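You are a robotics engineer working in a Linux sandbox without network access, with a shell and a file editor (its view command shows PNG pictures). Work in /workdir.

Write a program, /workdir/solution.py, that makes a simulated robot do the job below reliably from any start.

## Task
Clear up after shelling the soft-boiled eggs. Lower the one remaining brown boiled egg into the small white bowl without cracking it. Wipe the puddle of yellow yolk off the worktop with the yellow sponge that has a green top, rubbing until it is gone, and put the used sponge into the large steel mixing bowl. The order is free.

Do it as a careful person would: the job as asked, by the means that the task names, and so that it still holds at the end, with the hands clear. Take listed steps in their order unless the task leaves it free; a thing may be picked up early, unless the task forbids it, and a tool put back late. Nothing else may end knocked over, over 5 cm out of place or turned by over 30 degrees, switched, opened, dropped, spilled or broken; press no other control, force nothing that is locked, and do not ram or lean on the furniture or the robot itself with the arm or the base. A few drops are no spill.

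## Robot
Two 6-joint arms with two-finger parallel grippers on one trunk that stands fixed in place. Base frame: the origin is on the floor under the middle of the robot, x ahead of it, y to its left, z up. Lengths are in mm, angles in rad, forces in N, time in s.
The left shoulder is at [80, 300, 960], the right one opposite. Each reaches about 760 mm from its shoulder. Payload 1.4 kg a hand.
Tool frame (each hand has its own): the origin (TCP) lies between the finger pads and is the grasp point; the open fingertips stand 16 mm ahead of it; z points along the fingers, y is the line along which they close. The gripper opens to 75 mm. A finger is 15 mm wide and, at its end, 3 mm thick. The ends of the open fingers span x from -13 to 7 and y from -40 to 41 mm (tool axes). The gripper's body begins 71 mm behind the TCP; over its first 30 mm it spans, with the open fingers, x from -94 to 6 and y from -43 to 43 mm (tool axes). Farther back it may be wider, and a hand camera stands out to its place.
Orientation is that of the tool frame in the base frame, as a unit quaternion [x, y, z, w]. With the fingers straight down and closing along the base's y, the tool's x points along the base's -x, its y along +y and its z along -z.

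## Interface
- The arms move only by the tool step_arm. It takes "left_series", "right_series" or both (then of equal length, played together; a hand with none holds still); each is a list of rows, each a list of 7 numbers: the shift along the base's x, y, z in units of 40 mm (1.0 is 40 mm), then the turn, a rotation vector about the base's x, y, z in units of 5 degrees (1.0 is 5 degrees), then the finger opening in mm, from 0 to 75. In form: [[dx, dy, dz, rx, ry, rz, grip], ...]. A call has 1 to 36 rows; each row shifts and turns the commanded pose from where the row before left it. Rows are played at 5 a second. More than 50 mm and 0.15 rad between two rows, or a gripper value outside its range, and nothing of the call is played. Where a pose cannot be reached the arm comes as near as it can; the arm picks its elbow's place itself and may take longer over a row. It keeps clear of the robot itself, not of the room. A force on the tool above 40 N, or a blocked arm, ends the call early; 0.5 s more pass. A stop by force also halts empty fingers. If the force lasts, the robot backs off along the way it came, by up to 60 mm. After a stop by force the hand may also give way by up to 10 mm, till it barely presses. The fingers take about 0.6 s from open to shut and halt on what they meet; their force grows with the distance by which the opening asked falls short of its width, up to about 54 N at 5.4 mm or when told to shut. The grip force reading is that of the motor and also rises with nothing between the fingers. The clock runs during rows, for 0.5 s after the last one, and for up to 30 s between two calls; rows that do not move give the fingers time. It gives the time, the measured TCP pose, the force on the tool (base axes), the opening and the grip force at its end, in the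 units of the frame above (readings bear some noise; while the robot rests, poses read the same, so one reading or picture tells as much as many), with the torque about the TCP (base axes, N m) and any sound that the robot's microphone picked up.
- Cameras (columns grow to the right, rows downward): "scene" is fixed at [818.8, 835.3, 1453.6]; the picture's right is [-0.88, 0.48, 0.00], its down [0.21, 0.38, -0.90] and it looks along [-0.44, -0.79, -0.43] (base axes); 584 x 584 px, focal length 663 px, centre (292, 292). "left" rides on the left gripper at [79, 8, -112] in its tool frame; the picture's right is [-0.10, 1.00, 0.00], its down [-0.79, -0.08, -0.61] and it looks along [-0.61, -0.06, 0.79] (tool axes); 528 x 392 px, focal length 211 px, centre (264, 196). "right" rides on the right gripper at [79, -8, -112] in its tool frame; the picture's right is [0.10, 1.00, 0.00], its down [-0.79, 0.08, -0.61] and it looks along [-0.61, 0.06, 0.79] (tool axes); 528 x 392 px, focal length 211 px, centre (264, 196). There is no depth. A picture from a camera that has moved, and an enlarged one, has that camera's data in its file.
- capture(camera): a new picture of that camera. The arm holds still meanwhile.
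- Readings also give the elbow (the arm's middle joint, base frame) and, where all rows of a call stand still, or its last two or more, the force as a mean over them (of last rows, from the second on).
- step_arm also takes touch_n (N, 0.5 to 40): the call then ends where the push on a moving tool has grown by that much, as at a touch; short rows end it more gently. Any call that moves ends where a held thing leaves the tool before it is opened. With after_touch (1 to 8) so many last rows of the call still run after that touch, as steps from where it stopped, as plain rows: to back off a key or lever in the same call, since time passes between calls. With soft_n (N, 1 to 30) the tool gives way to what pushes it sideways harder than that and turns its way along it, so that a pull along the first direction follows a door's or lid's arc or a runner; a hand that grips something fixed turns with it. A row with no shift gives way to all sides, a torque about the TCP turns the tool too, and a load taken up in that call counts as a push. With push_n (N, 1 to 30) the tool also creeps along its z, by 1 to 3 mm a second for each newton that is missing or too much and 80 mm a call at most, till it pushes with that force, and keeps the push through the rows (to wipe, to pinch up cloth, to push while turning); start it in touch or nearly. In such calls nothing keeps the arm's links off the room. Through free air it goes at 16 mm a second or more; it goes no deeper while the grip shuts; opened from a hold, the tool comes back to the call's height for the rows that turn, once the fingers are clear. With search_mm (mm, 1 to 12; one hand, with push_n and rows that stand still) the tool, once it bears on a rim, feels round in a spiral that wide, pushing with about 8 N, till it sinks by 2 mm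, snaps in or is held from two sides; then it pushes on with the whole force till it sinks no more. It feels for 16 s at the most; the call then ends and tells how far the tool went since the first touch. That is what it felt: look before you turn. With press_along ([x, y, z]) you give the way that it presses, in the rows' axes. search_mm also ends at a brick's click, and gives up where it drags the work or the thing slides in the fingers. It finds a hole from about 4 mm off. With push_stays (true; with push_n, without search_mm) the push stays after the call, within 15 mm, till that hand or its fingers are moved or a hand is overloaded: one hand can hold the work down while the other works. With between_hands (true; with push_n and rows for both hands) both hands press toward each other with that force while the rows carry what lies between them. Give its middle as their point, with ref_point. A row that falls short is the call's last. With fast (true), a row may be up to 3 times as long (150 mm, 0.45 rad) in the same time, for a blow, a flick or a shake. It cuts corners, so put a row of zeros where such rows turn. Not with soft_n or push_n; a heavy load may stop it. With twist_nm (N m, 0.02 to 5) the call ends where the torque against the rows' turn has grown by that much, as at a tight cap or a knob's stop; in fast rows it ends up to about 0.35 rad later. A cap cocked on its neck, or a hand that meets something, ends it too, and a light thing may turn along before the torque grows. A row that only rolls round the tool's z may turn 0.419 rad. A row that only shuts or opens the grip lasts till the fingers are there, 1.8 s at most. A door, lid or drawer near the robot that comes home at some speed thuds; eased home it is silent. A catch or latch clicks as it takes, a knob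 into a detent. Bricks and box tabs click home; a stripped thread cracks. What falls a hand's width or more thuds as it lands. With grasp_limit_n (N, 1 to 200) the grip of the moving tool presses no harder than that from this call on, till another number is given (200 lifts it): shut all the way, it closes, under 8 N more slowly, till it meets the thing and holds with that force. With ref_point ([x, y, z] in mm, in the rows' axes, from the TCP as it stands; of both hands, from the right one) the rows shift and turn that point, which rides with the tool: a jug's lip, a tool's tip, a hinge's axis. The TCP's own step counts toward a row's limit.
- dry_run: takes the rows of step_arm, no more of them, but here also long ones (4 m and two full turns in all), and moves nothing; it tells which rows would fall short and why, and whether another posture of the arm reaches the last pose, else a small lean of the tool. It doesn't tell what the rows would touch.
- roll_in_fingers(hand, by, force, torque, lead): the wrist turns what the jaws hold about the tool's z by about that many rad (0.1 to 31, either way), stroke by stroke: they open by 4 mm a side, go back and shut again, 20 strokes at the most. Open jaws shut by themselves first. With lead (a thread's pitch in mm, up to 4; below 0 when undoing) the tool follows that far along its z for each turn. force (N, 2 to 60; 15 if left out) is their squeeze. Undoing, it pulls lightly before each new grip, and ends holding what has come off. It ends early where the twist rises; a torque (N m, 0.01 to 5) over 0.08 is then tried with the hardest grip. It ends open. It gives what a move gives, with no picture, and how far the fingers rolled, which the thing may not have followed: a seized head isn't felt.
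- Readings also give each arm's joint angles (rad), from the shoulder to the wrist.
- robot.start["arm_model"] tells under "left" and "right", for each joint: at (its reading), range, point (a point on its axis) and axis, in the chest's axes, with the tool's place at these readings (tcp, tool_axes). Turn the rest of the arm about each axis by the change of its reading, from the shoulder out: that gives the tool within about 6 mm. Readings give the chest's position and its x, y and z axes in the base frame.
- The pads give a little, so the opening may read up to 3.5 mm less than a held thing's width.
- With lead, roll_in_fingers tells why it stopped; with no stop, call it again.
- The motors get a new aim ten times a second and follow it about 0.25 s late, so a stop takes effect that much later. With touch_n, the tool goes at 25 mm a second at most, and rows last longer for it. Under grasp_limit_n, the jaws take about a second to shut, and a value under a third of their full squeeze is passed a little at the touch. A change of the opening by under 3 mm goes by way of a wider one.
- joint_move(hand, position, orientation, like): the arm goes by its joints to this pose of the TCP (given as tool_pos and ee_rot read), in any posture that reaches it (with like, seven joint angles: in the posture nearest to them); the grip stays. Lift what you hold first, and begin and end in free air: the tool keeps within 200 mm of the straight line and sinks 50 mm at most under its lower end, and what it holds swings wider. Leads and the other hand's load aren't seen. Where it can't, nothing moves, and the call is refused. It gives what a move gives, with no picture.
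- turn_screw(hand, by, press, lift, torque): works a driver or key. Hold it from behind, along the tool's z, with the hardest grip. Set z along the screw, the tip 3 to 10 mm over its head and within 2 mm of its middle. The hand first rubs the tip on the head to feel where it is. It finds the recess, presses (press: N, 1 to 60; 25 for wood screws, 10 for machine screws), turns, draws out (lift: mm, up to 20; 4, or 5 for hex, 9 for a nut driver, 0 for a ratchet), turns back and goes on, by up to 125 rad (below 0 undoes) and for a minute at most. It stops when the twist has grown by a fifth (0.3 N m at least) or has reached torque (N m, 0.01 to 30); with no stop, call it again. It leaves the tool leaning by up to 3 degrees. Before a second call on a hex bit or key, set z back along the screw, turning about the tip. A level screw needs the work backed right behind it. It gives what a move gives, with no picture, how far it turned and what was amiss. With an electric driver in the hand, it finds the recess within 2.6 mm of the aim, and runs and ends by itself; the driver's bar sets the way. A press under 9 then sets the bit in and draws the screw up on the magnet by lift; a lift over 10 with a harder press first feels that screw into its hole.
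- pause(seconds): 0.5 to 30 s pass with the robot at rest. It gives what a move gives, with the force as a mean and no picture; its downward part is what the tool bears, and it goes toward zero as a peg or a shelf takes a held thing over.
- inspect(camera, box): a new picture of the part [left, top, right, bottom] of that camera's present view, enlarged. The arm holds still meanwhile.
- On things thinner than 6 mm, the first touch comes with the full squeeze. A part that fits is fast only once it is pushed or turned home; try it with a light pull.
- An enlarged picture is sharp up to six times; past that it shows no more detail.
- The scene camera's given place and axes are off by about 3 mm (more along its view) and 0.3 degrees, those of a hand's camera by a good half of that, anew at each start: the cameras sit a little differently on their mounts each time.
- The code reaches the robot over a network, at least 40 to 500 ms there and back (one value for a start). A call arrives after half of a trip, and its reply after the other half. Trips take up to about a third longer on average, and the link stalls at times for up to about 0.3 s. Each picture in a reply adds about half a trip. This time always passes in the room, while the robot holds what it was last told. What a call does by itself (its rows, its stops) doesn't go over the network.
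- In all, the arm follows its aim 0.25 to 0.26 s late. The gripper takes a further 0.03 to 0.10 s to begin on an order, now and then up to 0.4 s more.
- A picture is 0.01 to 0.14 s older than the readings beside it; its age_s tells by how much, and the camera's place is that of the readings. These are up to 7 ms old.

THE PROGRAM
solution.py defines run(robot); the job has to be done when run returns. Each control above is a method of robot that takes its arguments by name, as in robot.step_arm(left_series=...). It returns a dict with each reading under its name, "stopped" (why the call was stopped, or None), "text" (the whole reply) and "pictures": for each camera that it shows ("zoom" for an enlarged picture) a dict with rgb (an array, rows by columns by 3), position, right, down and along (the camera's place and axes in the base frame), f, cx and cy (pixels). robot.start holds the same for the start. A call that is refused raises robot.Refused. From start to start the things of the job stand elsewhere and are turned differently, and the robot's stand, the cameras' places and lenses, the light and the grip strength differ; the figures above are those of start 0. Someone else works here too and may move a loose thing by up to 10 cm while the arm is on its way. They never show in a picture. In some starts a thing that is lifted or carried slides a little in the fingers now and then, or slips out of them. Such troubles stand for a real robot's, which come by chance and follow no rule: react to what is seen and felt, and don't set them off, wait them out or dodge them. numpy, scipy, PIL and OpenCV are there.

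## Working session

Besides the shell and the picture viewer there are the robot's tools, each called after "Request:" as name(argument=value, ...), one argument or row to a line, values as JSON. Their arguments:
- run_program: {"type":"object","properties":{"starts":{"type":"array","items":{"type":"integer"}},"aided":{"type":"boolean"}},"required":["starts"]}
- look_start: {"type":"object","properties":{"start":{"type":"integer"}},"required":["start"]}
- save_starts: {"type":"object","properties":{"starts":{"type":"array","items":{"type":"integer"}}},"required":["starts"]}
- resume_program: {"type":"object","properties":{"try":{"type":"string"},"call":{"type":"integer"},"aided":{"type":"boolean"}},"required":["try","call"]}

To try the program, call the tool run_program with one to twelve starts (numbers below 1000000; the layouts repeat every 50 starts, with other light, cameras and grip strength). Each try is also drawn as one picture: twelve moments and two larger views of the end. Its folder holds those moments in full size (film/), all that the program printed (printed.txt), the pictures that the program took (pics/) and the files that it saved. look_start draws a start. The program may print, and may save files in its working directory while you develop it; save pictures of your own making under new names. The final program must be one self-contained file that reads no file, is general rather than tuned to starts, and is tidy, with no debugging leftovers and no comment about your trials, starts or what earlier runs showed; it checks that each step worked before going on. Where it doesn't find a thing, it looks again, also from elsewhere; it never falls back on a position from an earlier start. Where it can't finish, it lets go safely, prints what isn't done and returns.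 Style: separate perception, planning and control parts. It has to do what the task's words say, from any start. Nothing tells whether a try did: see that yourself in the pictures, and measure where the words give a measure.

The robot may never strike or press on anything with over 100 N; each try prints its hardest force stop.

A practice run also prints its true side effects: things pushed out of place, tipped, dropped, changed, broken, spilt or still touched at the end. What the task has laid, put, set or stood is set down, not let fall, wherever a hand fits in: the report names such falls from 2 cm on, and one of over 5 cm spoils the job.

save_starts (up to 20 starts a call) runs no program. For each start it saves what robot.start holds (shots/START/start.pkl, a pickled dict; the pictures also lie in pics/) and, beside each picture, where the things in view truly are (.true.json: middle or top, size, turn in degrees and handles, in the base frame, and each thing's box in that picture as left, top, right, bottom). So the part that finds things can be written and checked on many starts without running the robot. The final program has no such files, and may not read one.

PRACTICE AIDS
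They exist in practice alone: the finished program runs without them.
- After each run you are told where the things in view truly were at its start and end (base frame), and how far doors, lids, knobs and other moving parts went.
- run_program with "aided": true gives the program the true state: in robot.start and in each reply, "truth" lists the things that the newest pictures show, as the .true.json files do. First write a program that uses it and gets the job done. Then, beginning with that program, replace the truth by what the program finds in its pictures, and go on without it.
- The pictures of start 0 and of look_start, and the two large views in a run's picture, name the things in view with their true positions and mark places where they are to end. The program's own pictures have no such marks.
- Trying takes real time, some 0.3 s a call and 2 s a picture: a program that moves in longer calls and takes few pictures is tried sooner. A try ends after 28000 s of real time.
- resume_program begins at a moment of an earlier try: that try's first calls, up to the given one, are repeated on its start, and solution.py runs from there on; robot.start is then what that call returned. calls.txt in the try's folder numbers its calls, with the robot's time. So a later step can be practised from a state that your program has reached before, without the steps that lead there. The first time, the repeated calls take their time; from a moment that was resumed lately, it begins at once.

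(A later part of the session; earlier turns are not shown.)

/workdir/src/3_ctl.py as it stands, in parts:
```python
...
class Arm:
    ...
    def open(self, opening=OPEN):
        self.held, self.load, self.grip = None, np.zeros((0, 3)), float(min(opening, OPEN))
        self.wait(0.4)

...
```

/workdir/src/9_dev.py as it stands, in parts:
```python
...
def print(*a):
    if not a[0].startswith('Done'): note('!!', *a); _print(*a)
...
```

```bash
cd /workdir; sed -n 420,780p src/3_ctl.py; cat src/9_dev.py
```

```text
            succeeds(self.recover)
        if self.arm.held is not None and not succeeds(self.put_back):
            succeeds(self.recover)
            succeeds(self.put_back)
        succeeds(self.park)


class EggJob(Job):
    """Lowers the egg into the white bowl."""

    name, bowl, colour, fragility = "egg", WHITE_BOWL, staticmethod(egg_colour), 0.5

    def __init__(self, robot, arm, worktop):
        super().__init__(robot, arm, worktop)
        self.bowl_shifted = False

    def release_opening(self):
        return self.arm.width + 9

    def plan_grasp(self):
        worktop = self.worktop
        goal, cost = plan_egg_grasp(self.arm.model, worktop, self.arm.pose[1])
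        if cost > 16 and not self.bowl_shifted and flat_distance(worktop.egg.centre, worktop.bowls[self.bowl]) < 135:
            self.make_room()
            raise Setback("the bowl stood too near the egg")
        if cost > 45:
            raise Setback("the egg lies where the fingers cannot get round it")
        return goal

    def make_room(self):
        """Slide the bowl a little away from the egg, with the shut fingers pressed on its bottom."""
        arm, worktop = self.arm, self.worktop
        self.sight_bowl()
        away = unit((worktop.bowls[self.bowl] - worktop.egg.centre) * (1, 1, 0))
        over, inside, _ = plan_set_down(arm.model, worktop, self.bowl, hand_points(0)[0], 0, self.fragility)
        arm.open(0)
        arm.follow([over], speed=90)
        arm.reach(inside, speed=40)
        arm.touch_down(inside[0][2])
        self.bowl_shifted = True
        arm.shift(away * BOWL_SHIFT, speed=25)
        arm.shift(-arm.lag * (0.7, 0.7, 0))
        arm.shift(over[0] - inside[0], speed=60)
        arm.open()
        self.sight_bowl()

    def pick_up(self):
        arm, worktop = self.arm, self.worktop
        worktop.egg = self.locate("egg", find_egg)
        goal = self.hover(find_egg, self.plan_grasp, gaps=(125, 48), sideways=4.0)
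        arm.reach(backed_off(goal, 2), speed=45)
        for slack in (6, 8, 11):
            self.straddle()
            arm.close(EGG_SQUEEZE)
            if not 36 < arm.width < 62:
                raise Setback("the fingers did not close on the egg")
            miss = self.egg_off_grip()
            note('egg held', miss + EGG_IN_TOOL)  #DEV
            if np.abs(miss).max() < slack:
                break
            arm.open()
        else:
            raise Setback("the fingers get no sure hold of the egg")
        arm.hold(worktop.egg, EGG_SURFACE[::5], arm.pose)
        arm.squeeze = EGG_HOLD
        worktop.egg = None
        arm.follow([backed_off(arm.aimed_pose, 45)], speed=50)

    def egg_off_grip(self):
        """How far the egg lies from its place between the fingers, in the tool's axes."""
        arm = self.arm
        egg = find_egg(arm.look(), arm.level)
        compare('egg', 'between', egg)  #DEV
        if egg is None or flat_distance(egg.centre, arm.place) > 25:
            raise Setback("the egg is not between the fingers")
        self.worktop.egg = egg
        return (egg.centre - arm.place) @ arm.pose[1] - EGG_IN_TOOL

    def straddle(self):
        for allowance in (2.5, 3.0, 3.5, 4.0, 4.5):
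            miss = self.egg_off_grip()
            note('egg in tool', miss + EGG_IN_TOOL)  #DEV
            if np.all(np.abs(miss) < (allowance, 5, allowance)):
                return
            self.arm.shift(0.8 * self.arm.pose[1] @ miss, speed=20)
        raise Setback("the fingers do not come to rest round the egg")


class SpongeJob(Job):
    """Wipes up the yolk and puts the sponge into the steel bowl. The helper's hand watches the wiping."""

    name, bowl, colour, fragility = "sponge", STEEL_BOWL, staticmethod(sponge_colour), 0.15

    def __init__(self, robot, arm, worktop, helper):
        super().__init__(robot, arm, worktop)
        self.helper = helper
        self.mismatch = np.zeros(3)  # between the places at which the two hands see the same spot
        self.strokes = []  # where the sponge has been landed
        self.grips = 0  # each further one is deeper and firmer
        self.rounds_left = RUBBING_ROUNDS
        self.wiped = False

    def use(self):
        if self.rounds_left and not self.wiped:
            try:
                self.wipe()
            finally:
                succeeds(self.helper.park)

    def release_opening(self):
        return OPEN - 1

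    def find_yolk(self):
        worktop = self.worktop
        guess = find_puddle(self.scene(), sponge=worktop.sponge)
        for view in self.look_round(worktop.sponge.centre if guess is None else guess):
            worktop.yolk = find_puddle(view, sponge=find_sponge(view))
            note('yolk', guess, worktop.yolk)  #DEV
            if worktop.yolk is not None:
                return
        raise Setback("the yolk is nowhere to be seen")

    def watch_yolk(self):
        """Point the helper's camera at the yolk."""
        watcher = self.helper.arm
        watcher.travel(self.worktop, plan_look(watcher.model, self.worktop.yolk, height=215, before=230))

    def match_hands(self):
        """Let the helper see the puddle too, before the sponge can have changed its shape."""
        yolk = self.worktop.yolk
        self.park()
        try:
            self.watch_yolk()
            view = self.helper.arm.look()
        finally:
            succeeds(self.helper.park)
        puddle = find_puddle(view, sponge=find_sponge(view) or self.worktop.sponge)
        if puddle is not None and flat_distance(puddle, yolk) < 70:
            self.mismatch = puddle - yolk
        note('mismatch', puddle, self.mismatch)  #DEV

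    def plan_grasp(self):
        return plan_sponge_grasp(self.arm.model, self.worktop, self.worktop.sponge, deeper=min(3 * self.grips, 6))

    def sight_sponge(self):
        arm, worktop = self.arm, self.worktop
        for _ in range(4):
            arm.travel(worktop, plan_look(arm.model, worktop.sponge.centre, height=125, before=55))
            seen = find_sponge(arm.look(), arm.level)
            if seen is None:
                break
            compare('sponge', 'sight', seen)  #DEV
            moved, worktop.sponge = flat_distance(seen.centre, worktop.sponge.centre), seen
            if moved < 40:
                return
        raise Setback("the sponge is no longer in view")

    def nudge(self):
        """Press the fingertips on the sponge, and slide and turn it. Gives whether it went along."""
        arm, sponge = self.arm, self.worktop.sponge
        opening, axes, shift, turn = plan_nudge(arm.model, self.worktop)
        arm.open(opening)
        touch = pressing_pose(sponge.centre, axes)
        arm.travel(self.worktop, arm.model.nearest(touch[0] + UP * 55, axes))
        arm.reach((touch[0] + UP * 18, axes))
        lag = np.minimum(arm.lag, 3) - UP * 15
        arm.follow([(touch[0] + lag, axes)], speed=35)
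        shift = shift + unit(shift) * 10
        poses = [pressing_pose(sponge.centre + lag + share * shift, yawed(share * turn) @ axes)
                 for share in np.linspace(0.25, 1, 4)]
        arm.follow(poses, speed=40)
        arm.shift(-arm.lag * (0.7, 0.7, 0))
        arm.shift(UP * 65)
        arm.open()
        meant = self.worktop.sponge = Thing(sponge.centre + shift, yawed(turn) @ sponge.axes)
        self.sight_sponge()
        return self.worktop.sponge.apart(meant) < self.worktop.sponge.apart(sponge)

    def pinch(self):
        """Push the open fingers round a corner of the sponge, low down so that they do not ride on it."""
        arm, known = self.arm, self.worktop.sponge
        place, axes = self.hover(lambda view, _: find_caught_sponge(view, known),
                                 lambda: plan_pinch(arm.model, self.worktop)[0], gaps=(75, 45), sideways=2.0)
        ahead = unit(axes[:, 2] * (1, 1, 0))
        before = (place - ahead * 16 - UP * 8, axes)
        arm.reach(before, speed=45)
        arm.settle(before, sideways=3.0)
        arm.shift(ahead * 22, speed=25)
        return arm.pose

    def pull_free(self, grip):
        """Squeeze the sponge hard, pull it out from under what has caught it, and lay it down nearer."""
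        arm, worktop, sponge = self.arm, self.worktop, self.worktop.sponge
        place, axes = plan_lay_down(arm.model, worktop, grip)
        arm.close(PINCH)
        arm.squeeze = FULL_SQUEEZE
        arm.pull(plan_pull(worktop, grip))
        worktop.sponge = None
        over = arm.model.nearest(place + UP * 60, axes)
        arm.travel(worktop, over, speed=100)
        arm.reach((place + UP * 8, axes))
        arm.open()
        arm.follow([over], speed=60)
        turn = axes @ grip[1].T
        worktop.sponge = Thing(place + turn @ (sponge.centre - grip[0]), turn @ sponge.axes)
        self.sight_sponge()

    def topple(self):
        arm = self.arm
        start, end, cost = plan_topple(arm.model, self.worktop)
        if cost > 60:
            raise Impasse("the sponge stands on its side where the hand cannot push it over")
        arm.open(0)
        arm.travel(self.worktop, arm.model.nearest(start[0] + UP * 55, start[1]))
        arm.reach(start)
        arm.settle(start, sideways=6.0, otherwise=6.0)
        arm.reach(end, speed=60)
        arm.shift(UP * 70)
        arm.open()
        self.sight_sponge()

    def make_grippable(self):
        """Lay the sponge flat and shift it, as far as needed. Gives how awkward the grip may still be."""
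        self.sight_sponge()
        for bearable in (4, 6, 8, 10, 12, 14):
            note('sponge grasp cost', self.plan_grasp()[1])  #DEV
            if abs(self.worktop.sponge.axes[2, 2]) < 0.5:
                self.topple()
            elif self.plan_grasp()[1] <= bearable:
                return bearable
            elif not self.nudge() and plan_pinch(self.arm.model, self.worktop)[1] < 20:
                self.pull_free(self.pinch())
        raise Setback("the sponge lies where the fingers cannot get round it")

    def pick_up(self):
        arm, worktop = self.arm, self.worktop
        worktop.sponge = self.locate("sponge", find_sponge)
        if worktop.yolk is None:
            self.find_yolk()
            self.match_hands()
        bearable = self.make_grippable() + 6

        def plan():
            goal, cost = self.plan_grasp()
            if cost > bearable or abs(worktop.sponge.axes[2, 2]) < 0.5:
                raise Setback("the sponge now lies awkwardly")
            return goal

        goal = self.hover(find_sponge, plan, gaps=(85, 45), sideways=1.5)
        arm.reach(goal, speed=45)
        for deeper in (0, 5, 9):
            arm.settle((goal[0] - UP * deeper, goal[1]), sideways=3.0)
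            arm.close(SPONGE_SQUEEZE)
            if arm.width > 34:
                break
            arm.open()  # only its upper edge was pinched
        if not 34 < arm.width < 60:
            raise Setback("the fingers did not close on the sponge")
        grip, way = arm.pose, plan_pull(worktop, arm.pose)
        arm.squeeze += min(2 * self.grips, 6)
        arm.shift(way * 55, speed=50)
        if arm.held_back(way):
            self.pull_free(grip)
            raise Setback("the sponge was caught, and has to be gripped anew")
        arm.hold(Thing(worktop.sponge.centre, yawed(worktop.sponge.yaw)), SPONGE_SURFACE, grip)
        self.grips += 1
        worktop.sponge = None

    def flat_pose(self, spot, height):
        """The pose that holds the sponge flat, this high over a spot of the worktop."""
        arm = self.arm
        forward = math.copysign(1, arm.held.axes[2, 0])
        axes = yawed(arm.model.bearing(self.worktop.yolk) + 90 * (1 - forward)) @ arm.held.axes.T
        return np.array([*spot[:2], arm.level + SPONGE_HALF[2] + height]) - axes @ arm.held.centre, axes

    @property
    def soiled(self):
        """The places round which yolk may lie."""
        return np.array([self.worktop.yolk, *self.strokes]) * (1, 1, 0) + UP * WORKTOP

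    def look_at_yolk(self):
        """An enlarged picture, by the helper's camera, of where yolk may lie."""
        watcher = self.helper.arm
        return watcher.look(watcher.look().box_round(np.vstack(self.soiled[:, None] + circle(24) * (SPLASH + 25))))

    def yolk_left(self):
        """The spots that still bear yolk."""
        view, margin = self.look_at_yolk(), 8 + np.linalg.norm(self.mismatch) / 2
        covered = covered_by(view, self.arm.carried(), margin)
        if self.worktop.egg is not None:
            covered |= covered_by(view, self.worktop.egg, margin + 15, EGG_SURFACE)
        for shape, foot in self.worktop.bowls.items():
            covered |= covered_by_bowl(view, shape, foot)
        spots, seen = find_smears(view, self.soiled + self.mismatch, SPLASH, covered)
        note('smears', len(spots), 'seen', seen)  #DEV
        if seen < 0.75:
            raise Setback("the place of the yolk is hidden")
        return spots - self.mismatch

    def stand_by(self):
        """Hold the sponge out of the helper's view of the yolk: beside it or, for lack of room, higher up."""
        arm, worktop = self.arm, self.worktop
        beside = np.array([worktop.yolk[0], self.soiled[:, 1].min() - SPLASH - 40, WORKTOP])
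        poses = [self.flat_pose(beside + Y * nearer, 45 + 0.7 * nearer) for nearer in range(0, 161, 32)]
        places, axes = map(np.array, zip(*poses))
        cost = arm.model.strain(places, axes) + crowding(worktop.gap(placed(arm.body, places, axes)), 45)
        arm.travel(worktop, poses[(cost + 0.2 * np.arange(len(poses))).argmin()], speed=120)
        arm.renew_aim()

    def rub(self, spots):
        """Rub to and fro on the yolk, at one place after another."""
        arm = self.arm
        along = yawed(arm.model.bearing(self.worktop.yolk))[:, 0]
        strokes = plan_strokes(self.worktop, spots, along, count=6 if len(spots) > 60 else 4)
        self.strokes += strokes
        arm.travel(self.worktop, self.flat_pose(strokes[0], 40), speed=120)
        place, axes = self.flat_pose(strokes[0], -3)
        arm.reach((place, axes), speed=40)
        arm.touch_down(place[2])
        height = arm.place[2]
        for index, stroke in enumerate(strokes):
            place = np.array([*self.flat_pose(stroke, 0)[0][:2], height - RUB_DEPTH])
            if index:
                arm.follow([(place + UP * (RUB_DEPTH + 28), axes), (place, axes)], speed=70)
            ends = [place + along * way for way in (22, -26, 30, -30, 30, -12)]
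            arm.follow([(end, axes) for end in (*ends, place + UP * RUB_DEPTH, place + UP * (RUB_DEPTH + 32))])

    def wipe(self):
        self.stand_by()
        self.watch_yolk()
        note('late match', find_puddle(self.look_at_yolk(), sponge=self.arm.carried()))  #DEV
        while True:
            spots = self.yolk_left()
            self.wiped = len(spots) < 2
            if self.wiped or not self.rounds_left:
                return
            self.rounds_left -= 1
            self.rub(spots)
            self.stand_by()


def run(robot):
    robot = Recorder(robot)  #DEV
    worktop = Worktop()
    egg_job = EggJob(robot, Arm(robot, "left"), worktop)
    sponge_job = SpongeJob(robot, Arm(robot, "right"), worktop, helper=egg_job)
    jobs = (egg_job, sponge_job)
    view = View(robot.start["pictures"]["scene"])
    worktop.egg, worktop.sponge = find_egg(view), find_sponge(view)
    for job in jobs:
        job.note_bowl(view)
        succeeds(job.get_ready)
    for job in jobs:
        job.carry_out()
    for done, step in ((egg_job.done, "lowering the egg into the white bowl"),
                       (sponge_job.wiped, "wiping up the yolk"),
                       (sponge_job.done, "putting the sponge into the steel bowl")):
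        print(f"{'Done' if done else 'NOT done'}: {step}")
    note('RESULT', egg_job.done, sponge_job.wiped, sponge_job.done)  #DEV
    finale(robot, worktop)  #DEV


# ---- development only
import pickle, sys
np.set_printoptions(precision=1, suppress=True, linewidth=200)
TRUTH, KEPT, LOGF = {}, [], []
NAMES = {'egg': 'boiled egg', 'white bowl': 'cereal bowl', 'steel bowl': 'steel mixing bowl', 'sponge': 'sponge'}
_print = print
def note(*a):
    if not LOGF: LOGF.append(open('log.txt', 'w'))
    _print(*[f'{x:.2f}' if isinstance(x, float) else x for x in a], file=LOGF[0], flush=True)
    if a[0] == 'RESULT': _print(*a)
def print(*a):
    if not a[0].startswith('Done'): note('!!', *a); _print(*a)
class Recorder:
    def __init__(self, robot):
        self.r, self.start, self.Refused = robot, robot.start, robot.Refused
        self.eat(robot.start)
    def eat(self, reply):
        for t in reply.pop('truth', []):
            old = TRUTH.get(t['name'])
            TRUTH[t['name']] = t
            if old and 'bowl' in t['name'] and np.linalg.norm(np.subtract(old['centre'], t['centre'])) > 1.5: note('MOVED', t['name'], old['centre'], t['centre'])
        return reply
    def __getattr__(self, n):
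        return lambda **k: self.eat(getattr(self.r, n)(**k))
def tyaw(t):
    if 'corners' not in t: return t['yaw']
    c = np.array(t['corners']); a, b = c[0]-c[1], c[2]-c[1]
    d = a if np.linalg.norm(a[:2]) > np.linalg.norm(b[:2]) else b
    return wrap(math.degrees(math.atan2(d[1], d[0])), 180)
def trace(arm, r, n):
    t = TRUTH.get('boiled egg' if arm.side == 'left' else 'sponge')
    extra = {k: v for k, v in r.items() if isinstance(v, str) and k not in ('text', 'stopped')}
    p, A = arm.pose
    tt = f"| {np.array(t['centre']).astype(int)} y{tyaw(t):.0f} {t.get('top_z','')} tool {np.round((t['centre'] - p) @ A).astype(int)}" if t else ''
    f = sys._getframe(2); names = []
    while f and len(names) < 3: names.append(f.f_code.co_name); f = f.f_back
    note(f"{r['clock']:.0f} {arm.side[0]} {'<'.join(x for x in names if x != 'follow')} {n}", p, f"h{math.degrees(math.atan2(-A[0,1],A[1,1])):.0f} t{math.degrees(math.acos(-A[2,2])):.0f}", 'lag', np.round(arm.lag).astype(int), f"F{np.linalg.norm(r[arm.side+'_force']):.0f} w{arm.width} {r[arm.side+'_finger_force']}", tt, extra or '')
def compare(name, tag, found):
    t = TRUTH.get(NAMES[name])
    if found is None: return note('  see', name, tag, None)
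    if isinstance(found, Thing):
        note('  see', name, tag, found.centre, round(found.yaw), *(('err', found.centre - t['centre'], round(wrap(found.yaw - tyaw(t), 180))) if t else ()))
    else:
        note('  see', name, tag, found, *(('err', (found - t['centre'])[:2]) if t else ()))
def keep(arm, view):
    f = sys._getframe(2)
    KEPT.append(dict(rgb=view.rgb, position=view.origin, right=view.axes[0], down=view.axes[1], along=view.axes[2], f=view.focal, cx=view.middle[0]+.5, cy=view.middle[1]+.5,
                     side=arm.side, pose=arm.pose, read=arm.read_axes, level=arm.level, width=arm.width, held=arm.held and (arm.held.centre, arm.held.axes), truth=dict(TRUTH), tag=f.f_code.co_name))
    pickle.dump(KEPT[-1], open(f'view{len(KEPT)-1:02d}.pkl', 'wb'))
    note('  view', len(KEPT) - 1, f.f_code.co_name, 'offsets', np.degrees(arm.model.offsets))
def finale(robot, worktop):
    if worktop.yolk is not None:
        u, v = np.clip(View(robot.start['pictures']['scene']).project(worktop.yolk), 90, 584 - 90)
        robot.inspect(camera='scene', box=[int(u - 90), int(v - 90), int(u + 90), int(v + 90)])
```

```bash
cd /workdir; cat src/1_perc.py
```

```text
# ======================================================================================
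# Perception
# ======================================================================================

class View:
    """A picture with its camera's geometry and two colour measures that ignore brightness."""

    def __init__(self, picture):
        self.rgb = np.ascontiguousarray(picture["rgb"], dtype=np.uint8)
        self.origin = np.array(picture["position"], float)
        self.axes = np.array([picture[key] for key in ("right", "down", "along")], float)
        self.focal = float(picture["f"])
        self.middle = np.array([picture["cx"], picture["cy"]]) - 0.5
        self.size = np.array(self.rgb.shape[1::-1])
        smooth = cv2.GaussianBlur(self.rgb.astype(np.float32) / 255, (0, 0), 0.7)
        self.value = smooth.max(axis=2)
        scale = np.maximum(self.value, 0.15)
        self.redness = (smooth[..., 0] - smooth[..., 1]) / scale
        self.yellowness = (smooth[..., 1] - smooth[..., 2]) / scale
        self.clear = np.ones(self.value.shape, bool)  # not hidden by the camera's own hand or its load

    def turn(self, matrix, pivot):
        self.origin = pivot + matrix @ (self.origin - pivot)
        self.axes = self.axes @ matrix.T

    def project(self, points):
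        local = (points - self.origin) @ self.axes.T
        return local[..., :2] / np.maximum(local[..., 2:], 1.0) * self.focal + self.middle

    def rays(self, pixels):
        return unit((pixels - self.middle) / self.focal @ self.axes[:2] + self.axes[2])

    def on_level(self, pixels, height):
        rays = self.rays(pixels)
        return self.origin + rays * (height - self.origin[2]) / np.minimum(rays[..., 2:], -1e-3)

    def box_round(self, points):
        """Left, top, right and bottom of the part of the picture that shows these points."""
        pixels = self.project(points).clip(0, self.size)
        return [int(edge) for edge in (*pixels.min(axis=0), *pixels.max(axis=0))]

    def shows(self, pixels, border=0):
        return np.all((pixels >= border) & (pixels <= self.size - 1 - border), axis=-1)

    def sees(self, points):
        """1 for each point that is in plain view, else 0."""
        return sample(self.clear, self.project(points))

    def silhouette(self, points):
        """The part of the picture that the convex hull of these points covers."""
        points = points[(points - self.origin) @ self.axes[2] > 20]
        mask = np.zeros(self.value.shape, np.uint8)
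        if len(points):
            cv2.fillConvexPoly(mask, cv2.convexHull(self.project(points).round().astype(np.int32)), 1)
        return mask > 0


def sample(image, pixels):
    return map_coordinates(image, [pixels[..., 1], pixels[..., 0]], output=np.float32, order=1)


def egg_colour(view):
    return ((view.redness > 0.21) & (view.yellowness > 0.06) & (view.yellowness < 0.42)
            & (view.redness + view.yellowness > 0.42))


def yolk_colour(view):
    return (view.redness > 0.13) & (view.yellowness > 0.44) & (view.redness + view.yellowness > 0.66)


def green_colour(view):
    return (view.redness < -0.1) & (view.yellowness > 0.02)


def foam_colour(view):
    pale = (view.value > 0.88) & (view.yellowness > 0.25) & (view.redness < 0.12)  # in full light
    return pale | (view.yellowness > 0.36) & (view.yellowness < 0.6) & (view.redness < 0.25)


def sponge_colour(view):
    both = (green_colour(view) | foam_colour(view)).astype(np.uint8)
    return cv2.morphologyEx(both, cv2.MORPH_CLOSE, disc(3)) > 0


def blobs(mask, least, opening=3):
    """The connected patches of a mask, the largest first, each as a mask."""
    mask = mask.astype(np.uint8)
    if opening:
        mask = cv2.morphologyEx(mask, cv2.MORPH_OPEN, disc(opening))
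    count, labels, stats, _ = cv2.connectedComponentsWithStats(mask)
    order = sorted(range(1, count), key=lambda i: -stats[i, cv2.CC_STAT_AREA])
    return [labels == i for i in order[:40] if stats[i, cv2.CC_STAT_AREA] >= least]


def disc(size):
    return cv2.getStructuringElement(cv2.MORPH_ELLIPSE, (size, size))


def grown(mask, pixels):
    return cv2.dilate(mask.astype(np.uint8), disc(2 * pixels + 1)) > 0


def pixels_of(mask):
    return np.argwhere(mask)[:, ::-1].astype(float)


# ---- Convex things, by their outline

BEARINGS = circle(48)[:, :2]


def outline(pixels):
    """How far a set of pixels extends along each bearing."""
    return (pixels @ BEARINGS.T).max(axis=0)


def egg_surface():
    along, around = grid(np.linspace(0, math.pi, 21), np.linspace(0, 2 * math.pi, 28, endpoint=False)).T
    girth = np.sin(along) * (1 - 0.1 * np.cos(along))
    return np.column_stack([np.cos(along), girth * np.cos(around), girth * np.sin(around)]) * EGG_HALF


def sponge_surface(low, high, corner=8.0, edge=2.0):
    """The rounded corners of the sponge's slice between two heights."""
    points = []
    for sx, sy, angle in grid((-1, 1), (-1, 1), np.linspace(0, math.pi / 2, 5)):
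        for z, radius in ((low, corner - edge), (low + edge, corner), (high - edge, corner), (high, corner - edge)):
            points.append([sx * (SPONGE_HALF[0] - corner + radius * math.cos(angle)),
                           sy * (SPONGE_HALF[1] - corner + radius * math.sin(angle)), z])
    return np.array(points)


EGG_SURFACE = egg_surface()
SPONGE_SURFACE = sponge_surface(-SPONGE_HALF[2], SPONGE_HALF[2])
SCOURER_SURFACE = sponge_surface(SPONGE_HALF[2] - SCOURER, SPONGE_HALF[2])
FOAM_SURFACE = sponge_surface(-SPONGE_HALF[2], SPONGE_HALF[2] - SCOURER)


def fit_outline(view, parts, height, rest=np.eye(3), yaws=(0, 45, 90, 135), lean=1.5, turn=math.inf):
    """Fit a body that rests with its middle at about this height to (mask, surface) pairs.

    Gives the thing, if it fits at all, and the misfit in mm. Where the picture's border cuts an
    outline, that stretch is left out. The body may `lean` and `turn` from its `rest` by about so many degrees.
    """
    seen = []
    for mask, surface in parts:
        pixels = pixels_of(mask)
        whole = view.shows(pixels[(pixels @ BEARINGS.T).argmax(axis=0)], 2)
        seen.append((outline(pixels) + 0.3, whole, surface @ rest.T))
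    if seen[0][1].mean() < 0.5:
        return None, math.inf
    pixels = pixels_of(parts[0][0])
    ray = view.rays(pixels.mean(axis=0))
    spread = np.linalg.norm(view.rays(pixels) - ray, axis=1).max()
    middle = seen[0][2].mean(axis=0)
    distance = 0.85 * np.linalg.norm(seen[0][2] - middle, axis=1).max() / spread
    start = view.origin + ray * distance - middle
    mm_per_pixel = distance * (ray @ view.axes[2]) ** 1.5 / view.focal
    noise = 1.2 + 0.8 / mm_per_pixel

    def axes(v):
        return rotation(np.radians([v[4], v[5], 0.0])) @ yawed(v[3])

    def gaps(v):
        turned = axes(v).T
        return np.concatenate([(outline(view.project(surface @ turned + v[:3])) - extent)[whole]
                               for extent, whole, surface in seen])

    def residuals(v):
        ratio = gaps(v) / noise
        return np.concatenate([ratio / (1 + ratio ** 2) ** 0.25, [(v[2] - height) / 3.0, v[3] / turn], v[4:] / lean])

    best = min((least_squares(residuals, [*start, yaw, 0.0, 0.0], max_nfev=30, ftol=1e-3) for yaw in yaws),
               key=lambda fit: fit.cost).x
    misfit = np.abs(gaps(best)).mean() * mm_per_pixel + max(abs(best[2] - height) - 10, 0) / 8
    return (Thing(best[:3], axes(best) @ rest), misfit) if misfit < 4.5 else (None, math.inf)


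def may_lie_on_worktop(view, mask, height, reach):
    """Whether a patch fits a thing at this height that extends over (least, most) from its middle."""
    pixels = pixels_of(mask)
    ray = view.rays(pixels.mean(axis=0))
    spread = np.linalg.norm(view.rays(pixels) - ray, axis=1).max()
    places = view.origin + np.outer(np.linspace(*reach, 40) / spread, ray)
    return np.any(in_work_area(places) & (np.abs(places[:, 2] - height) < 22))


def egg_patches(view):
    yolk = grown(yolk_colour(view), 1)
    tint = view.redness + 0.5 * view.yellowness  # strong on the shaded side
    glow = tint * view.value  # strong on the lit side
    for rough in blobs(egg_colour(view) & ~yolk, 50, opening=5):
        near = grown(rough, 2 + int(0.1 * math.sqrt(rough.sum())))
        around = grown(near, 3) & ~near
        shaded, lit = (measure > 0.5 * (np.percentile(measure[rough], 60) + max(np.median(measure[around]), floor))
                       for measure, floor in ((tint, 0.2), (glow, 0.1)))
        yield from blobs(near & (shaded | lit) & ~yolk, 50, opening=5)[:1]


def find_egg(view, level=WORKTOP):
    height = level + EGG_HALF[2] - 1
    fits = [fit_outline(view, [(mask, EGG_SURFACE)], height, yaws=(20, 110, 200, 290), lean=0.3)
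            for mask in egg_patches(view) if may_lie_on_worktop(view, mask, height, (18, 33))]
    return min(fits, key=lambda fit: fit[1], default=(None, math.inf))[0]


def likeness(view, sponge, mask, green):
    """The share of a patch's pixels that have the colour which the sponge would give them."""
    whole, scourer, foam = (view.silhouette(surface @ sponge.axes.T + sponge.centre)
                            for surface in (SPONGE_SURFACE, SCOURER_SURFACE, FOAM_SURFACE))
    if (view.origin - sponge.centre) @ sponge.axes[:, 2] < SPONGE_HALF[2] - SCOURER:
        scourer &= ~foam
    return (whole & mask & (scourer == green)).sum() / (whole & view.clear | mask).sum()


def find_sponge(view, level=WORKTOP):
    """The sponge: flat with its green side up, or else propped up, on a long side or upside down."""
    green, found = green_colour(view), [(0.0, None)]
    for mask in blobs(sponge_colour(view), 120):
        scourer = blobs(mask & green, 25, opening=2)
        if not scourer:
            continue
        whole, top = (mask, SPONGE_SURFACE), (scourer[0], SCOURER_SURFACE)
        if may_lie_on_worktop(view, mask, level + 24, (30, 70)):
            for quarters, propped in ((0, 0), (0, 18), (1, 0), (2, 0), (3, 0), (2, 18)):
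                rest = about(X, quarters * math.pi / 2)
                sponge = fit_outline(view, [whole] if quarters else [whole, top],
                                     level + np.abs(rest[2]) @ SPONGE_HALF + propped, rest, lean=1.5 + propped)[0]
                match = 0.0 if sponge is None else likeness(view, sponge, mask, green) - propped / 400
                note('sponge likeness', float(match), quarters)  #DEV
                if match > 0.86:
                    return sponge
                if match > 0.7:
                    found.append((match, sponge))
        if top[0].sum() > 80 and may_lie_on_worktop(view, top[0], level + 28, (28, 66)):
            sponge, misfit = fit_outline(view, [top], level + SPONGE_HALF[2])  # the foam may blend with yolk or glare
            found.append((0.7 - misfit / 10, sponge))
    return max(found, key=lambda entry: entry[0])[1]


def find_caught_sponge(view, known):
    """The sponge, taken to be turned as is known: seen from low down, its outline does not tell."""
    fits = [fit_outline(view, [(mask, SPONGE_SURFACE)], known.centre[2], known.axes, yaws=(0,), lean=1.0, turn=0.5)
            for mask in blobs(sponge_colour(view), 120) if (mask & covered_by(view, known, 0)).any()]
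    return min(fits, key=lambda fit: fit[1], default=(None, math.inf))[0]


# ---- Yolk, by its colour

def covered_by(view, thing, margin, surface=SPONGE_SURFACE):
    """The part of the picture that a thing covers, when enlarged by the margin."""
    return view.silhouette((surface + margin * np.sign(surface)) @ thing.axes.T + thing.centre)


def find_puddle(view, level=WORKTOP, sponge=None):
    """The middle of the largest patch of wet yolk on the worktop."""
    mask = yolk_colour(view) & (view.value > 0.5)
    if sponge is not None:
        mask &= ~covered_by(view, sponge, 6)
    for patch in blobs(mask, 25):
        points = view.on_level(pixels_of(patch), level + 2)
        _, radius = cv2.minEnclosingCircle(points[:, :2].astype(np.float32))
        if np.all(in_work_area(points)) and 9 < radius < 85:
            return np.array([*np.median(points[:, :2], axis=0), level])
    return None


def find_smears(view, centres, radius, covered):
    """The spots round these places on the worktop that bear yolk, one for each square mm, and the share seen.

    The first place is the puddle's. Farther than `radius` in front of it, the worktop ends.
    """
    low, high = centres.min(axis=0) - radius, centres.max(axis=0) + radius
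    xs, ys = np.arange(centres[0, 0] - radius, high[0]), np.arange(low[1], high[1])
    spots = grid(xs, ys, [centres[0, 2]]).reshape(len(xs), len(ys), 3)
    pixels = view.project(spots)
    inside = np.any([flat_distance(spots, centre) <= radius for centre in centres], axis=0)
    seen = inside & (sample(view.clear & ~covered, pixels) > 0.99)
    if not seen.any():
        return spots[seen], 0.0
    red, yellow = (sample(image, pixels) for image in (view.redness, view.yellowness))
    red, yellow = red - np.median(red[seen]), yellow - np.median(yellow[seen])
    tint, yellowish = red + yellow, seen & (yellow > 0.06)
    stains = yellowish & (red > 0.07) & (tint > 0.19)
    stains = cv2.morphologyEx(stains.astype(np.uint8), cv2.MORPH_OPEN, np.ones((2, 2))) > 0
    drops = yellowish & (tint - median_filter(tint, 11) > 0.13) & (flat_distance(spots, centres[0]) < 0.9 * radius)
    return spots[stains | drops], seen.sum() / inside.sum()


# ---- Bowls, by the edges of their rim and wall

class Edges:
    """Tells how well the edges of a picture run along given curves."""

    def __init__(self, view, blur):
        self.view = view
        grey = np.log(view.rgb.astype(np.float32).mean(axis=2) + 25)
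        grey = cv2.GaussianBlur(grey, (0, 0), 0.8)
        dv, du = np.gradient(grey)
        strength = du ** 2 + dv ** 2
        weight = view.clear * max(1, blur / 1.6) / (strength + 0.035 * np.sqrt(strength) + 1e-5)
        self.fields = [cv2.GaussianBlur(field * weight, (0, 0), blur) for field in (du ** 2 - dv ** 2, 2 * du * dv)]
        self.clutter = cv2.GaussianBlur(np.abs(grey - cv2.GaussianBlur(grey, (0, 0), 2.0)), (0, 0), 1.0) * view.clear

    def along(self, points, tangents):
        """From 1 on a sharp edge along the curve, over 0 on a blank, to -1 on one across it."""
        pixels = self.view.project(points)
        u, v = np.moveaxis(unit(self.view.project(points + tangents) - pixels), -1, 0)
        cos, sin = (sample(field, pixels) for field in self.fields)
        return cos * (v ** 2 - u ** 2) - sin * 2 * u * v


def bowl_flanks(view, shape, feet):
    """The two curves along which the camera sees the wall end, for a bowl at each of these places."""
    radii, heights = np.array(shape.wall[1:]).T
    z = np.linspace(0.25, 0.85, 7) * shape.height
    r = np.interp(z, heights, radii)
    x, y, height = (view.origin - feet).T[..., None, None]
    cosine = (r - np.gradient(r, z) * (z - height)) / np.maximum(np.hypot(x, y), 1)
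    angle = np.arctan2(y, x) + np.array([[-1], [1]]) * np.arccos(np.clip(cosine, -1, 1))
    return feet[:, None, None] + np.stack([r * np.cos(angle), r * np.sin(angle), z + 0 * angle], axis=-1), cosine < 1


def bowl_score(edges, shape, feet, count):
    """How well the picture shows this bowl at each of these places: an unbroken rim round a smooth inside."""
    ring = circle(count)
    top = feet[:, None] + UP * shape.height
    outer, inner = (edges.along(top + ring * radius, np.cross(UP, ring))
                    for radius in (shape.radius, shape.radius - shape.lip))
    unbroken = minimum_filter1d(np.maximum(outer, inner), 1 + count // 14, mode="wrap").clip(0)
    in_view = edges.view.sees(top + ring * shape.radius).mean(axis=1)
    rim = (0.35 * unbroken + 0.3 * outer + 0.15 * inner).mean(axis=1) / np.maximum(in_view, 0.6)
    points, exposed = bowl_flanks(edges.view, shape, feet)
    flanks = (edges.along(points, unit(np.gradient(points, axis=2))) * exposed).mean(axis=(1, 2))
    mouth = top + ring * np.resize((0.3, 0.8, 0.55, 0.7), count)[:, None] * (shape.radius - shape.lip)
    clutter = (sample(edges.clutter, edges.view.project(mouth)).mean(axis=1)
               / np.maximum(edges.view.sees(mouth).mean(axis=1), 0.1))
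    return rim + 0.2 * flanks - 2 * clutter


def find_bowl(view, shape, near, within, level=WORKTOP, slack=0.0):
    """The middle of the bowl's foot. `slack` is how far its height may differ from the level."""
    steps = np.arange(-within, within + 1, 7)
    feet = grid(near[0] + steps, near[1] + steps, level + np.unique([-0.55 * slack, 0, 0.55 * slack]))
    top = feet + UP * shape.height
    feet = feet[in_work_area(feet) & view.shows(view.project(top), -80) & (unit(view.origin - top)[:, 2] > 0.2)]
    if not len(feet):
        return None
    pixels_per_mm = view.focal / np.linalg.norm(view.origin - (*near[:2], level + shape.height))
    stages = [(step, Edges(view, np.clip(0.5 + 0.5 * step * pixels_per_mm, 0.7, 7))) for step in (7, 3.5, 1.5, 0.5)]
    rough, found = bowl_score(stages[0][1], shape, feet, 36), []
    for _ in range(4):
        foot = feet[rough.argmax()]
        rough[np.linalg.norm(feet - foot, axis=1) < 16] = -1
        for step, edges in stages[1:]:
            steps = np.arange(-3, 4) * step
            tries = foot + grid(steps, steps, steps if slack else [0])
            tries = tries[np.abs(tries[:, 2] - level) <= slack]
            scores = bowl_score(edges, shape, tries, 92)
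            foot = tries[scores.argmax()]
        found.append((scores.max(), foot))
    score, foot = max(found, key=lambda entry: entry[0])
    note(shape.name, float(score), float(max([s for s, f in found if flat_distance(f, foot) > 25], default=0)))  #DEV
    return foot if score > shape.least_score else None


def covered_by_bowl(view, shape, foot):
    """The part of the picture that a bowl covers, with a margin."""
    rings = [foot + UP * height + circle(24) * (radius + 12) for radius, height in shape.wall]
    return view.silhouette(np.vstack(rings))


def share_in_bowl(view, mask, shape, foot):
    """How much of a bowl's mouth a colour mask fills."""
    mouth = view.silhouette(foot + UP * shape.height + circle(36) * (shape.radius - shape.lip))
    return (mask & mouth).sum() / max(mouth.sum(), 1)


# ---- The room's straight edges, which show how a hand's camera is truly turned

def straight_edges(view):
    """For each straight edge in a hand's picture, the normal of its plane of sight and a weight."""
    grey = cv2.createCLAHE(3.0, (4, 4)).apply(cv2.cvtColor(view.rgb, cv2.COLOR_RGB2GRAY))
    lines = cv2.createLineSegmentDetector().detect(grey)[0]
    ends = np.zeros((0, 2, 2)) if lines is None else lines.reshape(-1, 2, 2).astype(float)
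    length = np.linalg.norm(ends[:, 0] - ends[:, 1], axis=1)
    usable = (sample(view.clear, ends.mean(axis=1)) > 0.5) & (length > 14)
    rays = view.rays(ends[usable])
    return unit(np.cross(rays[:, 0], rays[:, 1])), np.minimum(length[usable], 60) / 30
```

```bash
cd /workdir; ls runs/ | tail -5; ls runs/039*; d=$(ls -d runs/039*406* 2>/dev/null || ls -d runs/039/*406*); echo $d; grep -n -v 'view \|sponge likeness\|white bowl 0' $d/log.txt | sed -n 1,50p | cut -c1-230; cat drops.py
```

```text
039_start421
039_start424
039_start427
039_start431
039_start463
runs/039_start402:
calls.txt
film
film.png
log.txt
pics
printed.txt
solution.py
view00.pkl
view01.pkl
view02.pkl
view03.pkl
view04.pkl
view05.pkl
view06.pkl
view07.pkl
view08.pkl
view09.pkl
view10.pkl
view11.pkl
view12.pkl
view13.pkl
view14.pkl
view15.pkl
view16.pkl
view17.pkl
view18.pkl
view19.pkl
view20.pkl
view21.pkl
view22.pkl
view23.pkl
view24.pkl
view25.pkl
view26.pkl
view27.pkl
view28.pkl
view29.pkl
view30.pkl
view31.pkl
view32.pkl

runs/039_start406:
calls.txt
film
film.png
log.txt
pics
printed.txt
solution.py
view00.pkl
view01.pkl
view02.pkl
view03.pkl
view04.pkl
view05.pkl
view06.pkl
view07.pkl
view08.pkl
view09.pkl
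view10.pkl
view11.pkl
view12.pkl
view13.pkl
view14.pkl
view15.pkl
view16.pkl
view17.pkl
view18.pkl
view19.pkl
view20.pkl
view21.pkl
view22.pkl
view23.pkl
view24.pkl
view25.pkl
view26.pkl
view27.pkl
view28.pkl
view29.pkl
view30.pkl

runs/039_start413:
calls.txt
film
film.png
log.txt
pics
printed.txt
solution.py
view00.pkl
view01.pkl
view02.pkl
view03.pkl
view04.pkl
view05.pkl
view06.pkl
view07.pkl
view08.pkl
view09.pkl
view10.pkl
view11.pkl
view12.pkl
view13.pkl
view14.pkl
view15.pkl
view16.pkl
view17.pkl
view18.pkl
view19.pkl
view20.pkl
view21.pkl
view22.pkl
view23.pkl
view24.pkl
view25.pkl
view26.pkl
view27.pkl
view28.pkl
view29.pkl
view30.pkl
view31.pkl
view32.pkl
view33.pkl
view34.pkl
view35.pkl

runs/039_start421:
calls.txt
film
film.png
log.txt
pics
printed.txt
solution.py
view00.pkl
view01.pkl
view02.pkl
view03.pkl
view04.pkl
view05.pkl
view06.pkl
view07.pkl
view08.pkl
view09.pkl
view10.pkl
view11.pkl
view12.pkl
view13.pkl
view14.pkl
view15.pkl
view16.pkl
view17.pkl
view18.pkl
view19.pkl
view20.pkl
view21.pkl
view22.pkl
view23.pkl
view24.pkl
view25.pkl
view26.pkl
view27.pkl
view28.pkl
view29.pkl
view30.pkl
view31.pkl
view32.pkl
view33.pkl
view34.pkl
view35.pkl

runs/039_start424:
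calls.txt
film
film.png
log.txt
pics
printed.txt
solution.py
view00.pkl
view01.pkl
view02.pkl
view03.pkl
view04.pkl
view05.pkl
view06.pkl
view07.pkl
view08.pkl
view09.pkl
view10.pkl
view11.pkl
view12.pkl
view13.pkl
view14.pkl
view15.pkl
view16.pkl
view17.pkl
view18.pkl
view19.pkl
view20.pkl
view21.pkl
view22.pkl
view23.pkl
view24.pkl
view25.pkl
view26.pkl
view27.pkl
view28.pkl
view29.pkl
view30.pkl
view31.pkl
view32.pkl
view33.pkl
view34.pkl
view35.pkl

runs/039_start427:
calls.txt
film
film.png
log.txt
pics
printed.txt
solution.py
view00.pkl
view01.pkl
view02.pkl
view03.pkl
view04.pkl
view05.pkl
view06.pkl
view07.pkl
view08.pkl
view09.pkl
view10.pkl
view100.pkl
view101.pkl
view102.pkl
view103.pkl
view104.pkl
view105.pkl
view106.pkl
view107.pkl
view108.pkl
view109.pkl
view11.pkl
view110.pkl
view111.pkl
view112.pkl
view113.pkl
view114.pkl
view115.pkl
view116.pkl
view117.pkl
view118.pkl
view119.pkl
view12.pkl
view120.pkl
view121.pkl
view122.pkl
view123.pkl
view124.pkl
view125.pkl
view126.pkl
view127.pkl
view128.pkl
view129.pkl
view13.pkl
view130.pkl
view131.pkl
view132.pkl
view133.pkl
view134.pkl
view135.pkl
view136.pkl
view137.pkl
view138.pkl
view139.pkl
view14.pkl
view140.pkl
view141.pkl
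view142.pkl
view143.pkl
view15.pkl
view16.pkl
view17.pkl
view18.pkl
view19.pkl
view20.pkl
view21.pkl
view22.pkl
view23.pkl
view24.pkl
view25.pkl
view26.pkl
view27.pkl
view28.pkl
view29.pkl
view30.pkl
view31.pkl
view32.pkl
view33.pkl
view34.pkl
view35.pkl
view36.pkl
view37.pkl
view38.pkl
view39.pkl
view40.pkl
view41.pkl
view42.pkl
view43.pkl
view44.pkl
view45.pkl
view46.pkl
view47.pkl
view48.pkl
view49.pkl
view50.pkl
view51.pkl
view52.pkl
view53.pkl
view54.pkl
view55.pkl
view56.pkl
view57.pkl
view58.pkl
view59.pkl
view60.pkl
view61.pkl
view62.pkl
view63.pkl
view64.pkl
view65.pkl
view66.pkl
view67.pkl
view68.pkl
view69.pkl
view70.pkl
view71.pkl
view72.pkl
view73.pkl
view74.pkl
view75.pkl
view76.pkl
view77.pkl
view78.pkl
view79.pkl
view80.pkl
view81.pkl
view82.pkl
view83.pkl
view84.pkl
view85.pkl
view86.pkl
view87.pkl
view88.pkl
view89.pkl
view90.pkl
view91.pkl
view92.pkl
view93.pkl
view94.pkl
view95.pkl
view96.pkl
view97.pkl
view98.pkl
view99.pkl

runs/039_start431:
calls.txt
film
film.png
log.txt
pics
printed.txt
solution.py
view00.pkl
view01.pkl
view02.pkl
view03.pkl
view04.pkl
view05.pkl
view06.pkl
view07.pkl
view08.pkl
view09.pkl
view10.pkl
view11.pkl
view12.pkl
view13.pkl
view14.pkl
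view15.pkl
view16.pkl
view17.pkl
view18.pkl
view19.pkl
view20.pkl
view21.pkl
view22.pkl
view23.pkl
view24.pkl

runs/039_start463:
calls.txt
film
film.png
log.txt
pics
printed.txt
solution.py
view00.pkl
view01.pkl
view02.pkl
view03.pkl
view04.pkl
view05.pkl
view06.pkl
view07.pkl
view08.pkl
view09.pkl
view10.pkl
view11.pkl
view12.pkl
view13.pkl
view14.pkl
view15.pkl
view16.pkl
view17.pkl
view18.pkl
view19.pkl
view20.pkl
view21.pkl
view22.pkl
view23.pkl
view24.pkl
view25.pkl
view26.pkl
view27.pkl
view28.pkl
view29.pkl
view30.pkl
view31.pkl
view32.pkl
runs/039_start406
3:  see white bowl scene [684.5 291.  900. ] err [-1.5 -6. ]
4:3 l shift<get_ready 8 [322.9 297.4 889.4] h1 t2 lag [0 0 1] F3 w74.9 0.0 | [610 137 920] y-70  tool [-286 -163  -21] 
5:6 l travel<park 12 [ 277.9  357.7 1059.5] h15 t15 lag [-1  1  4] F4 w74.9 0.1 | [610 137 920] y-70  tool [-220 -299  201] 
6:steel bowl 0.39 0.00
7:  see steel bowl scene [ 640.5 -351.   900. ] err [ 4.5 -3. ]
8:9 r shift<get_ready 8 [ 328.  -300.   882.9] h1 t4 lag [0 0 2] F4 w74.9 0.1 | [726 -78 916] y57 932.0 tool [-402  214  -40] 
9:13 r travel<park 16 [ 277.8 -357.4 1059.5] h-15 t14 lag [ 0 -1  4] F3 w74.9 0.0 | [726 -78 916] y57 932.0 tool [-317  383  228] 
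11:  see egg locate [602.8 114.6 917.2] 106 err [ -7.2 -22.4  -2.8] -4
12:egg grasp -32.00 41.00 4.08
13:19 l travel<hover 26 [ 565.3  164.2 1031.4] h-50 t40 lag [-1 -3  5] F9 w74.9 0.1 | [610 137 920] y-70  tool [ 34  18 117] 
16:  see egg stage 0 [610.9 140.9 922.9] 110 err [0.9 3.9 2.9] 0
17:egg grasp -16.00 38.00 4.14
18:22 l reach<hover 8 [588.1 152.6 979.1] h-33 t38 lag [ 2 -2 -3] F13 w74.9 0.1 | [610 137 920] y-70  tool [15 -1 63] 
20:  see egg stage 1 [608.6 141.2 917.4] 113 err [-1.4  4.2 -2.6] 3
21:egg grasp -20.00 38.00 3.17
22:25 l reach<pick_up 9 [606.  144.9 927.4] h-35 t38 lag [ 0 -3 -6] F4 w74.9 0.1 | [610 137 920] y-70  tool [-2 -4 11] 
24:  see egg between [610.2 139.7 914.2] 114 err [ 0.2  2.7 -5.8] 4
25:egg in tool [ 3.1 -1.9 14.3]
26:26 l shift<straddle 2 [608.1 143.2 922.9] h-36 t39 lag [-2 -3 -9] F3 w74.9 0.1 | [610 137 920] y-70  tool [-2 -4  5] 
28:  see egg between [610.4 139.4 913.9] 114 err [ 0.4  2.4 -6.1] 4
29:egg in tool [ 2.4 -1.8  9.6]
30:27 l shift<straddle 1 [605.9 142.5 915.6] h-36 t38 lag [-1 -3 -5] F3 w74.9 0.1 | [610 137 920] y-70  tool [-8 -2  1] 
32:  see egg between [610.2 139.5 914. ] 115 err [ 0.2  2.5 -6. ] 5
33:egg in tool [-3.1  0.   4.5]
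34:29 l shift<close 3 [606.2 142.8 915.6] h-36 t38 lag [-1 -2 -2] F7 w74.9 0.0 | [610 137 920] y-70  tool [-8 -2  1] 
35:32 l wait<close<pick_up 2 [605.7 142.3 915.6] h-36 t38 lag [ 0 -1 -2] F1 w47.9 6.4 | [610 136 920] y-70  tool [-8 -3  1] 
36:33 l wait<close<pick_up 2 [605.7 142.3 915.6] h-36 t38 lag [ 0 -1 -2] F2 w47.9 5.5 | [610 136 920] y-70  tool [-8 -3  1] 
38:  see egg between [611.9 139.1 913.5] 110 err [ 1.9  3.1 -6.5] 0
39:egg held [-4.1  1.1  5.8]
40:35 l pick_up<attempt 7 [589.5 151.4 938.7] h-36 t36 lag [ 1  1 16] F3 w47.9 13.6 | [593 143 942] y-111  tool [-8 -5  2] 
41:bowl look 75.00 102.00 50.00 hidden 0.00 steep 0.47 3.57
42:39 l travel<sight_bowl 16 [ 609.  290. 1060.] h-1 t48 lag [ 1  2 12] F6 w47.9 13.6 | [ 613  289 1069] y-10  tool [-9 -1 -3] 
45:  see white bowl hand [688.5 299.5 893.1] err [2.5 2.5]
46:set down 0.00 52.00 ahead 0.00 middle 922.31 921.49 gap 3.65 cost 0.17
47:42 l go_over_bowl<put_into_bowl 7 [ 666.4  297.8 1006.3] h-0 t50 lag [6 2 3] F12 w47.9 13.3 | [ 668  297 1015] y-9  tool [-8 -1 -4] 
50:  see white bowl over [693.  300.  892.1] err [7. 3.]
51:45 l reach<set_down 6 [681.3 298.8 974.8] h-0 t52 lag [ 3  2 -4] F2 w47.9 13.3 | [684 297 985] y-8  tool [-10  -2  -4] 
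52:47 l reach<set_down 7 [681.8 300.3 934.7] h0 t52 lag [ 2  2 -4] F2 w47.9 13.4 | [685 299 945] y-8  tool [-10  -1  -4] 
53:48 l reach<set_down 4 [686. 300. 930.] h-0 t53 lag [ -1   1 -11] F3 w47.9 13.6 | [689 299 941] y-7  tool [-11  -1  -4] 
54:50 l shift<touch_down 3 [689.9 300.8 927.8] h-0 t55 lag [ -7   0 -18] F4 w46.9 14.5 | [693 300 939] y-10  tool [-11  -1  -4] 
55:51 l shift<touch_down 1 [690.6 300.5 927.2] h0 t55 lag [ -8   1 -19] F3 w46.9 14.2 | [694 300 939] y-9  tool [-12   0  -4] 
56:down at [7.8 0.9 4.8]
57:52 l shift<set_down 3 [690.3 300.5 927.3] h-0 t54 lag [ -6   1 -14] F7 w46.9 14.2 | [693 300 938] y-10  tool [-10   0  -4] 
58:53 l wait<open<set_down 2 [693.3 300.3 930.1] h-0 t55 lag [ -9   1 -16] F4 w56.8 0.1 | [  6277  -4986 -60009] y-13  tool [46806 -5601 39377] {'heard': 'crash'}
59:MOVED cereal bowl [685.0, 297.0, 934.0] [683.0, 298.0, 934.0]
60:56 l set_down<put_into_bowl 12 [ 674.3  299.1 1005.3] h-0 t51 lag [-2  0 12] F2 w56.8 0.0 | [  6277  -4986 -60009] y-13  tool [43847 -5468 42773] 
61:bowl look 75.00 102.00 50.00 hidden 0.00 steep 0.47 3.54
62:59 l travel<sight_bowl 8 [ 617.4  299.2 1053.5] h-0 t49 lag [-4  0 12] F3 w56.8 0.1 | [  6277  -4986 -60009] y-13  tool [42472 -5150 44251] 
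65:  see white bowl hand [688.  301.  892.4] err [5. 3.]
67:64 l travel<park 20 [ 281.   359.4 1063.2] h15 t15 lag [-4 -1  0] F3 w56.8 0.1 | [  6277  -4986 -60009] y-13  tool [12015 -6850 60025] 
import sys,re,glob,numpy as np
num=lambda s:np.array([float(x) for x in re.findall(r'-?\d+\.?\d*',s)])
rows=[]
for d in sorted(sum((glob.glob(f'runs/{r}_*') for r in sys.argv[2:]),[])):
    try: L=open(d+'/log.txt').read().split('\n')
    except: continue
    i=[k for k,l in enumerate(L) if ' l wait<open<set_down' in l]
    if not i or '|' not in L[i[0]]: continue
    i=i[0]; b=[l for l in L[:i] if ' l ' in l][-1]; p=[l for l in L[:i] if l.startswith('set down')]
    if not p: continue
    p=p[-1].split(); e=num(b.split('|')[1]); h=num([l for l in L[:i] if l.startswith('egg held')][-1])
    w=[l for l in L[:i] if 'see white bowl hand [' in l][-1]; w=num(w); bowl=w[:2]-w[3:5]
    rows.append((e[2],f"{d[5:].replace('start','')} z{e[2]:.0f} r{np.linalg.norm(e[:2]-bowl):.0f} bx{bowl[0]:.0f} ez{w[2]-900:.0f} ex{w[3]:.0f} t{p[3][:-3]} a{p[5][:-3]} gap{float(p[10]):.0f} held{h[0]:.0f},{h[2]:.0f} dn{num([l for l in L[:i] if l.startswith('down at')][-1])[2]:.0f}"+(' CRASH' if 'crash' in L[i] else '')))
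rows.sort(reverse=True); print(len(rows),np.unique([r[0] for r in rows],return_counts=True))
print('\n'.join(r[1] for r in rows if r[0]>=float(sys.argv[1]) or int(r[1].split('bx')[1][:3])>650))
```

```bash
cd /workdir; python3 drops.py 930 '02[5-9]' '03[0-9]'; python3 - <<'E'
import glob,json,numpy as np
r=[]
for d in sorted(glob.glob('shots/*'),key=lambda s:int(s.split('/')[1])):
    f=glob.glob(d+'/pics/*scene*.true.json')
    if not f: continue
    T=json.load(open(f[0])); T=T if isinstance(T,list) else T.get('things',T)
    t={x['name']:x for x in T}
    if 'cereal bowl' in t:
        c=np.array(t['cereal bowl']['centre']); r.append((round(np.hypot(c[0]-60,c[1]-300)),int(d.split('/')[1]),tuple(c[:2].astype(int).tolist()), tuple(np.array(t['boiled egg']['centre'][:2]).astype(int).tolist()) if 'boiled egg' in t else None))
print(len(r)); print(sorted(r,reverse=True)[:16]); print(sorted(r)[:3])
E
```

```text
63 (array([928., 929., 930., 933., 938.]), array([39, 17,  5,  1,  1]))
039_406 z938 r8 bx686 ez-7 ex2 t52 a0 gap4 held-4,6 dn5 CRASH
039_402 z933 r8 bx685 ez11 ex-5 t54 a0 gap4 held-4,4 dn-0
039_424 z930 r2 bx551 ez3 ex-1 t24 a0 gap17 held-0,7 dn0
035_170 z930 r3 bx529 ez-0 ex0 t18 a4 gap22 held-7,3 dn-0
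035_159 z930 r3 bx533 ez-5 ex3 t22 a0 gap18 held-7,7 dn3
034_56 z930 r13 bx686 ez-7 ex3 t52 a-4 gap4 held1,6 dn1
034_124 z930 r2 bx551 ez2 ex-1 t24 a0 gap18 held-2,10 dn-1
035_169 z928 r11 bx665 ez17 ex-2 t42 a12 gap9 held-6,6 dn-6
035_166 z928 r8 bx660 ez6 ex2 t42 a12 gap7 held-7,9 dn-3
034_52 z928 r9 bx685 ez11 ex-3 t48 a12 gap7 held-0,10 dn-3
40
[(637, 2, (685, 425), (660, 187)), (626, 6, (686, 297), (610, 137)), (615, 19, (665, 408), (610, 137)), (609, 16, (660, 403), (610, 137)), (569, 34, (613, 434), (560, 187)), (564, 39, (605, 444), (560, 187)), (564, 33, (621, 355), (610, 137)), (555, 1, (609, 382), (560, 187)), (553, 38, (609, 368), (560, 187)), (550, 17, (596, 424), (560, 187)), (549, 30, (606, 353), (560, 187)), (529, 7, (570, 439), (560, 187)), (528, 8, (588, 308), (610, 137)), (525, 35, (583, 255), (560, 87)), (504, 31, (564, 289), (560, 87)), (501, 5, (553, 389), (510, 137))]
[(322, 27, (382, 296), (410, 137)), (417, 15, (477, 296), (460, 137)), (427, 13, (469, 421), (460, 237))]
```

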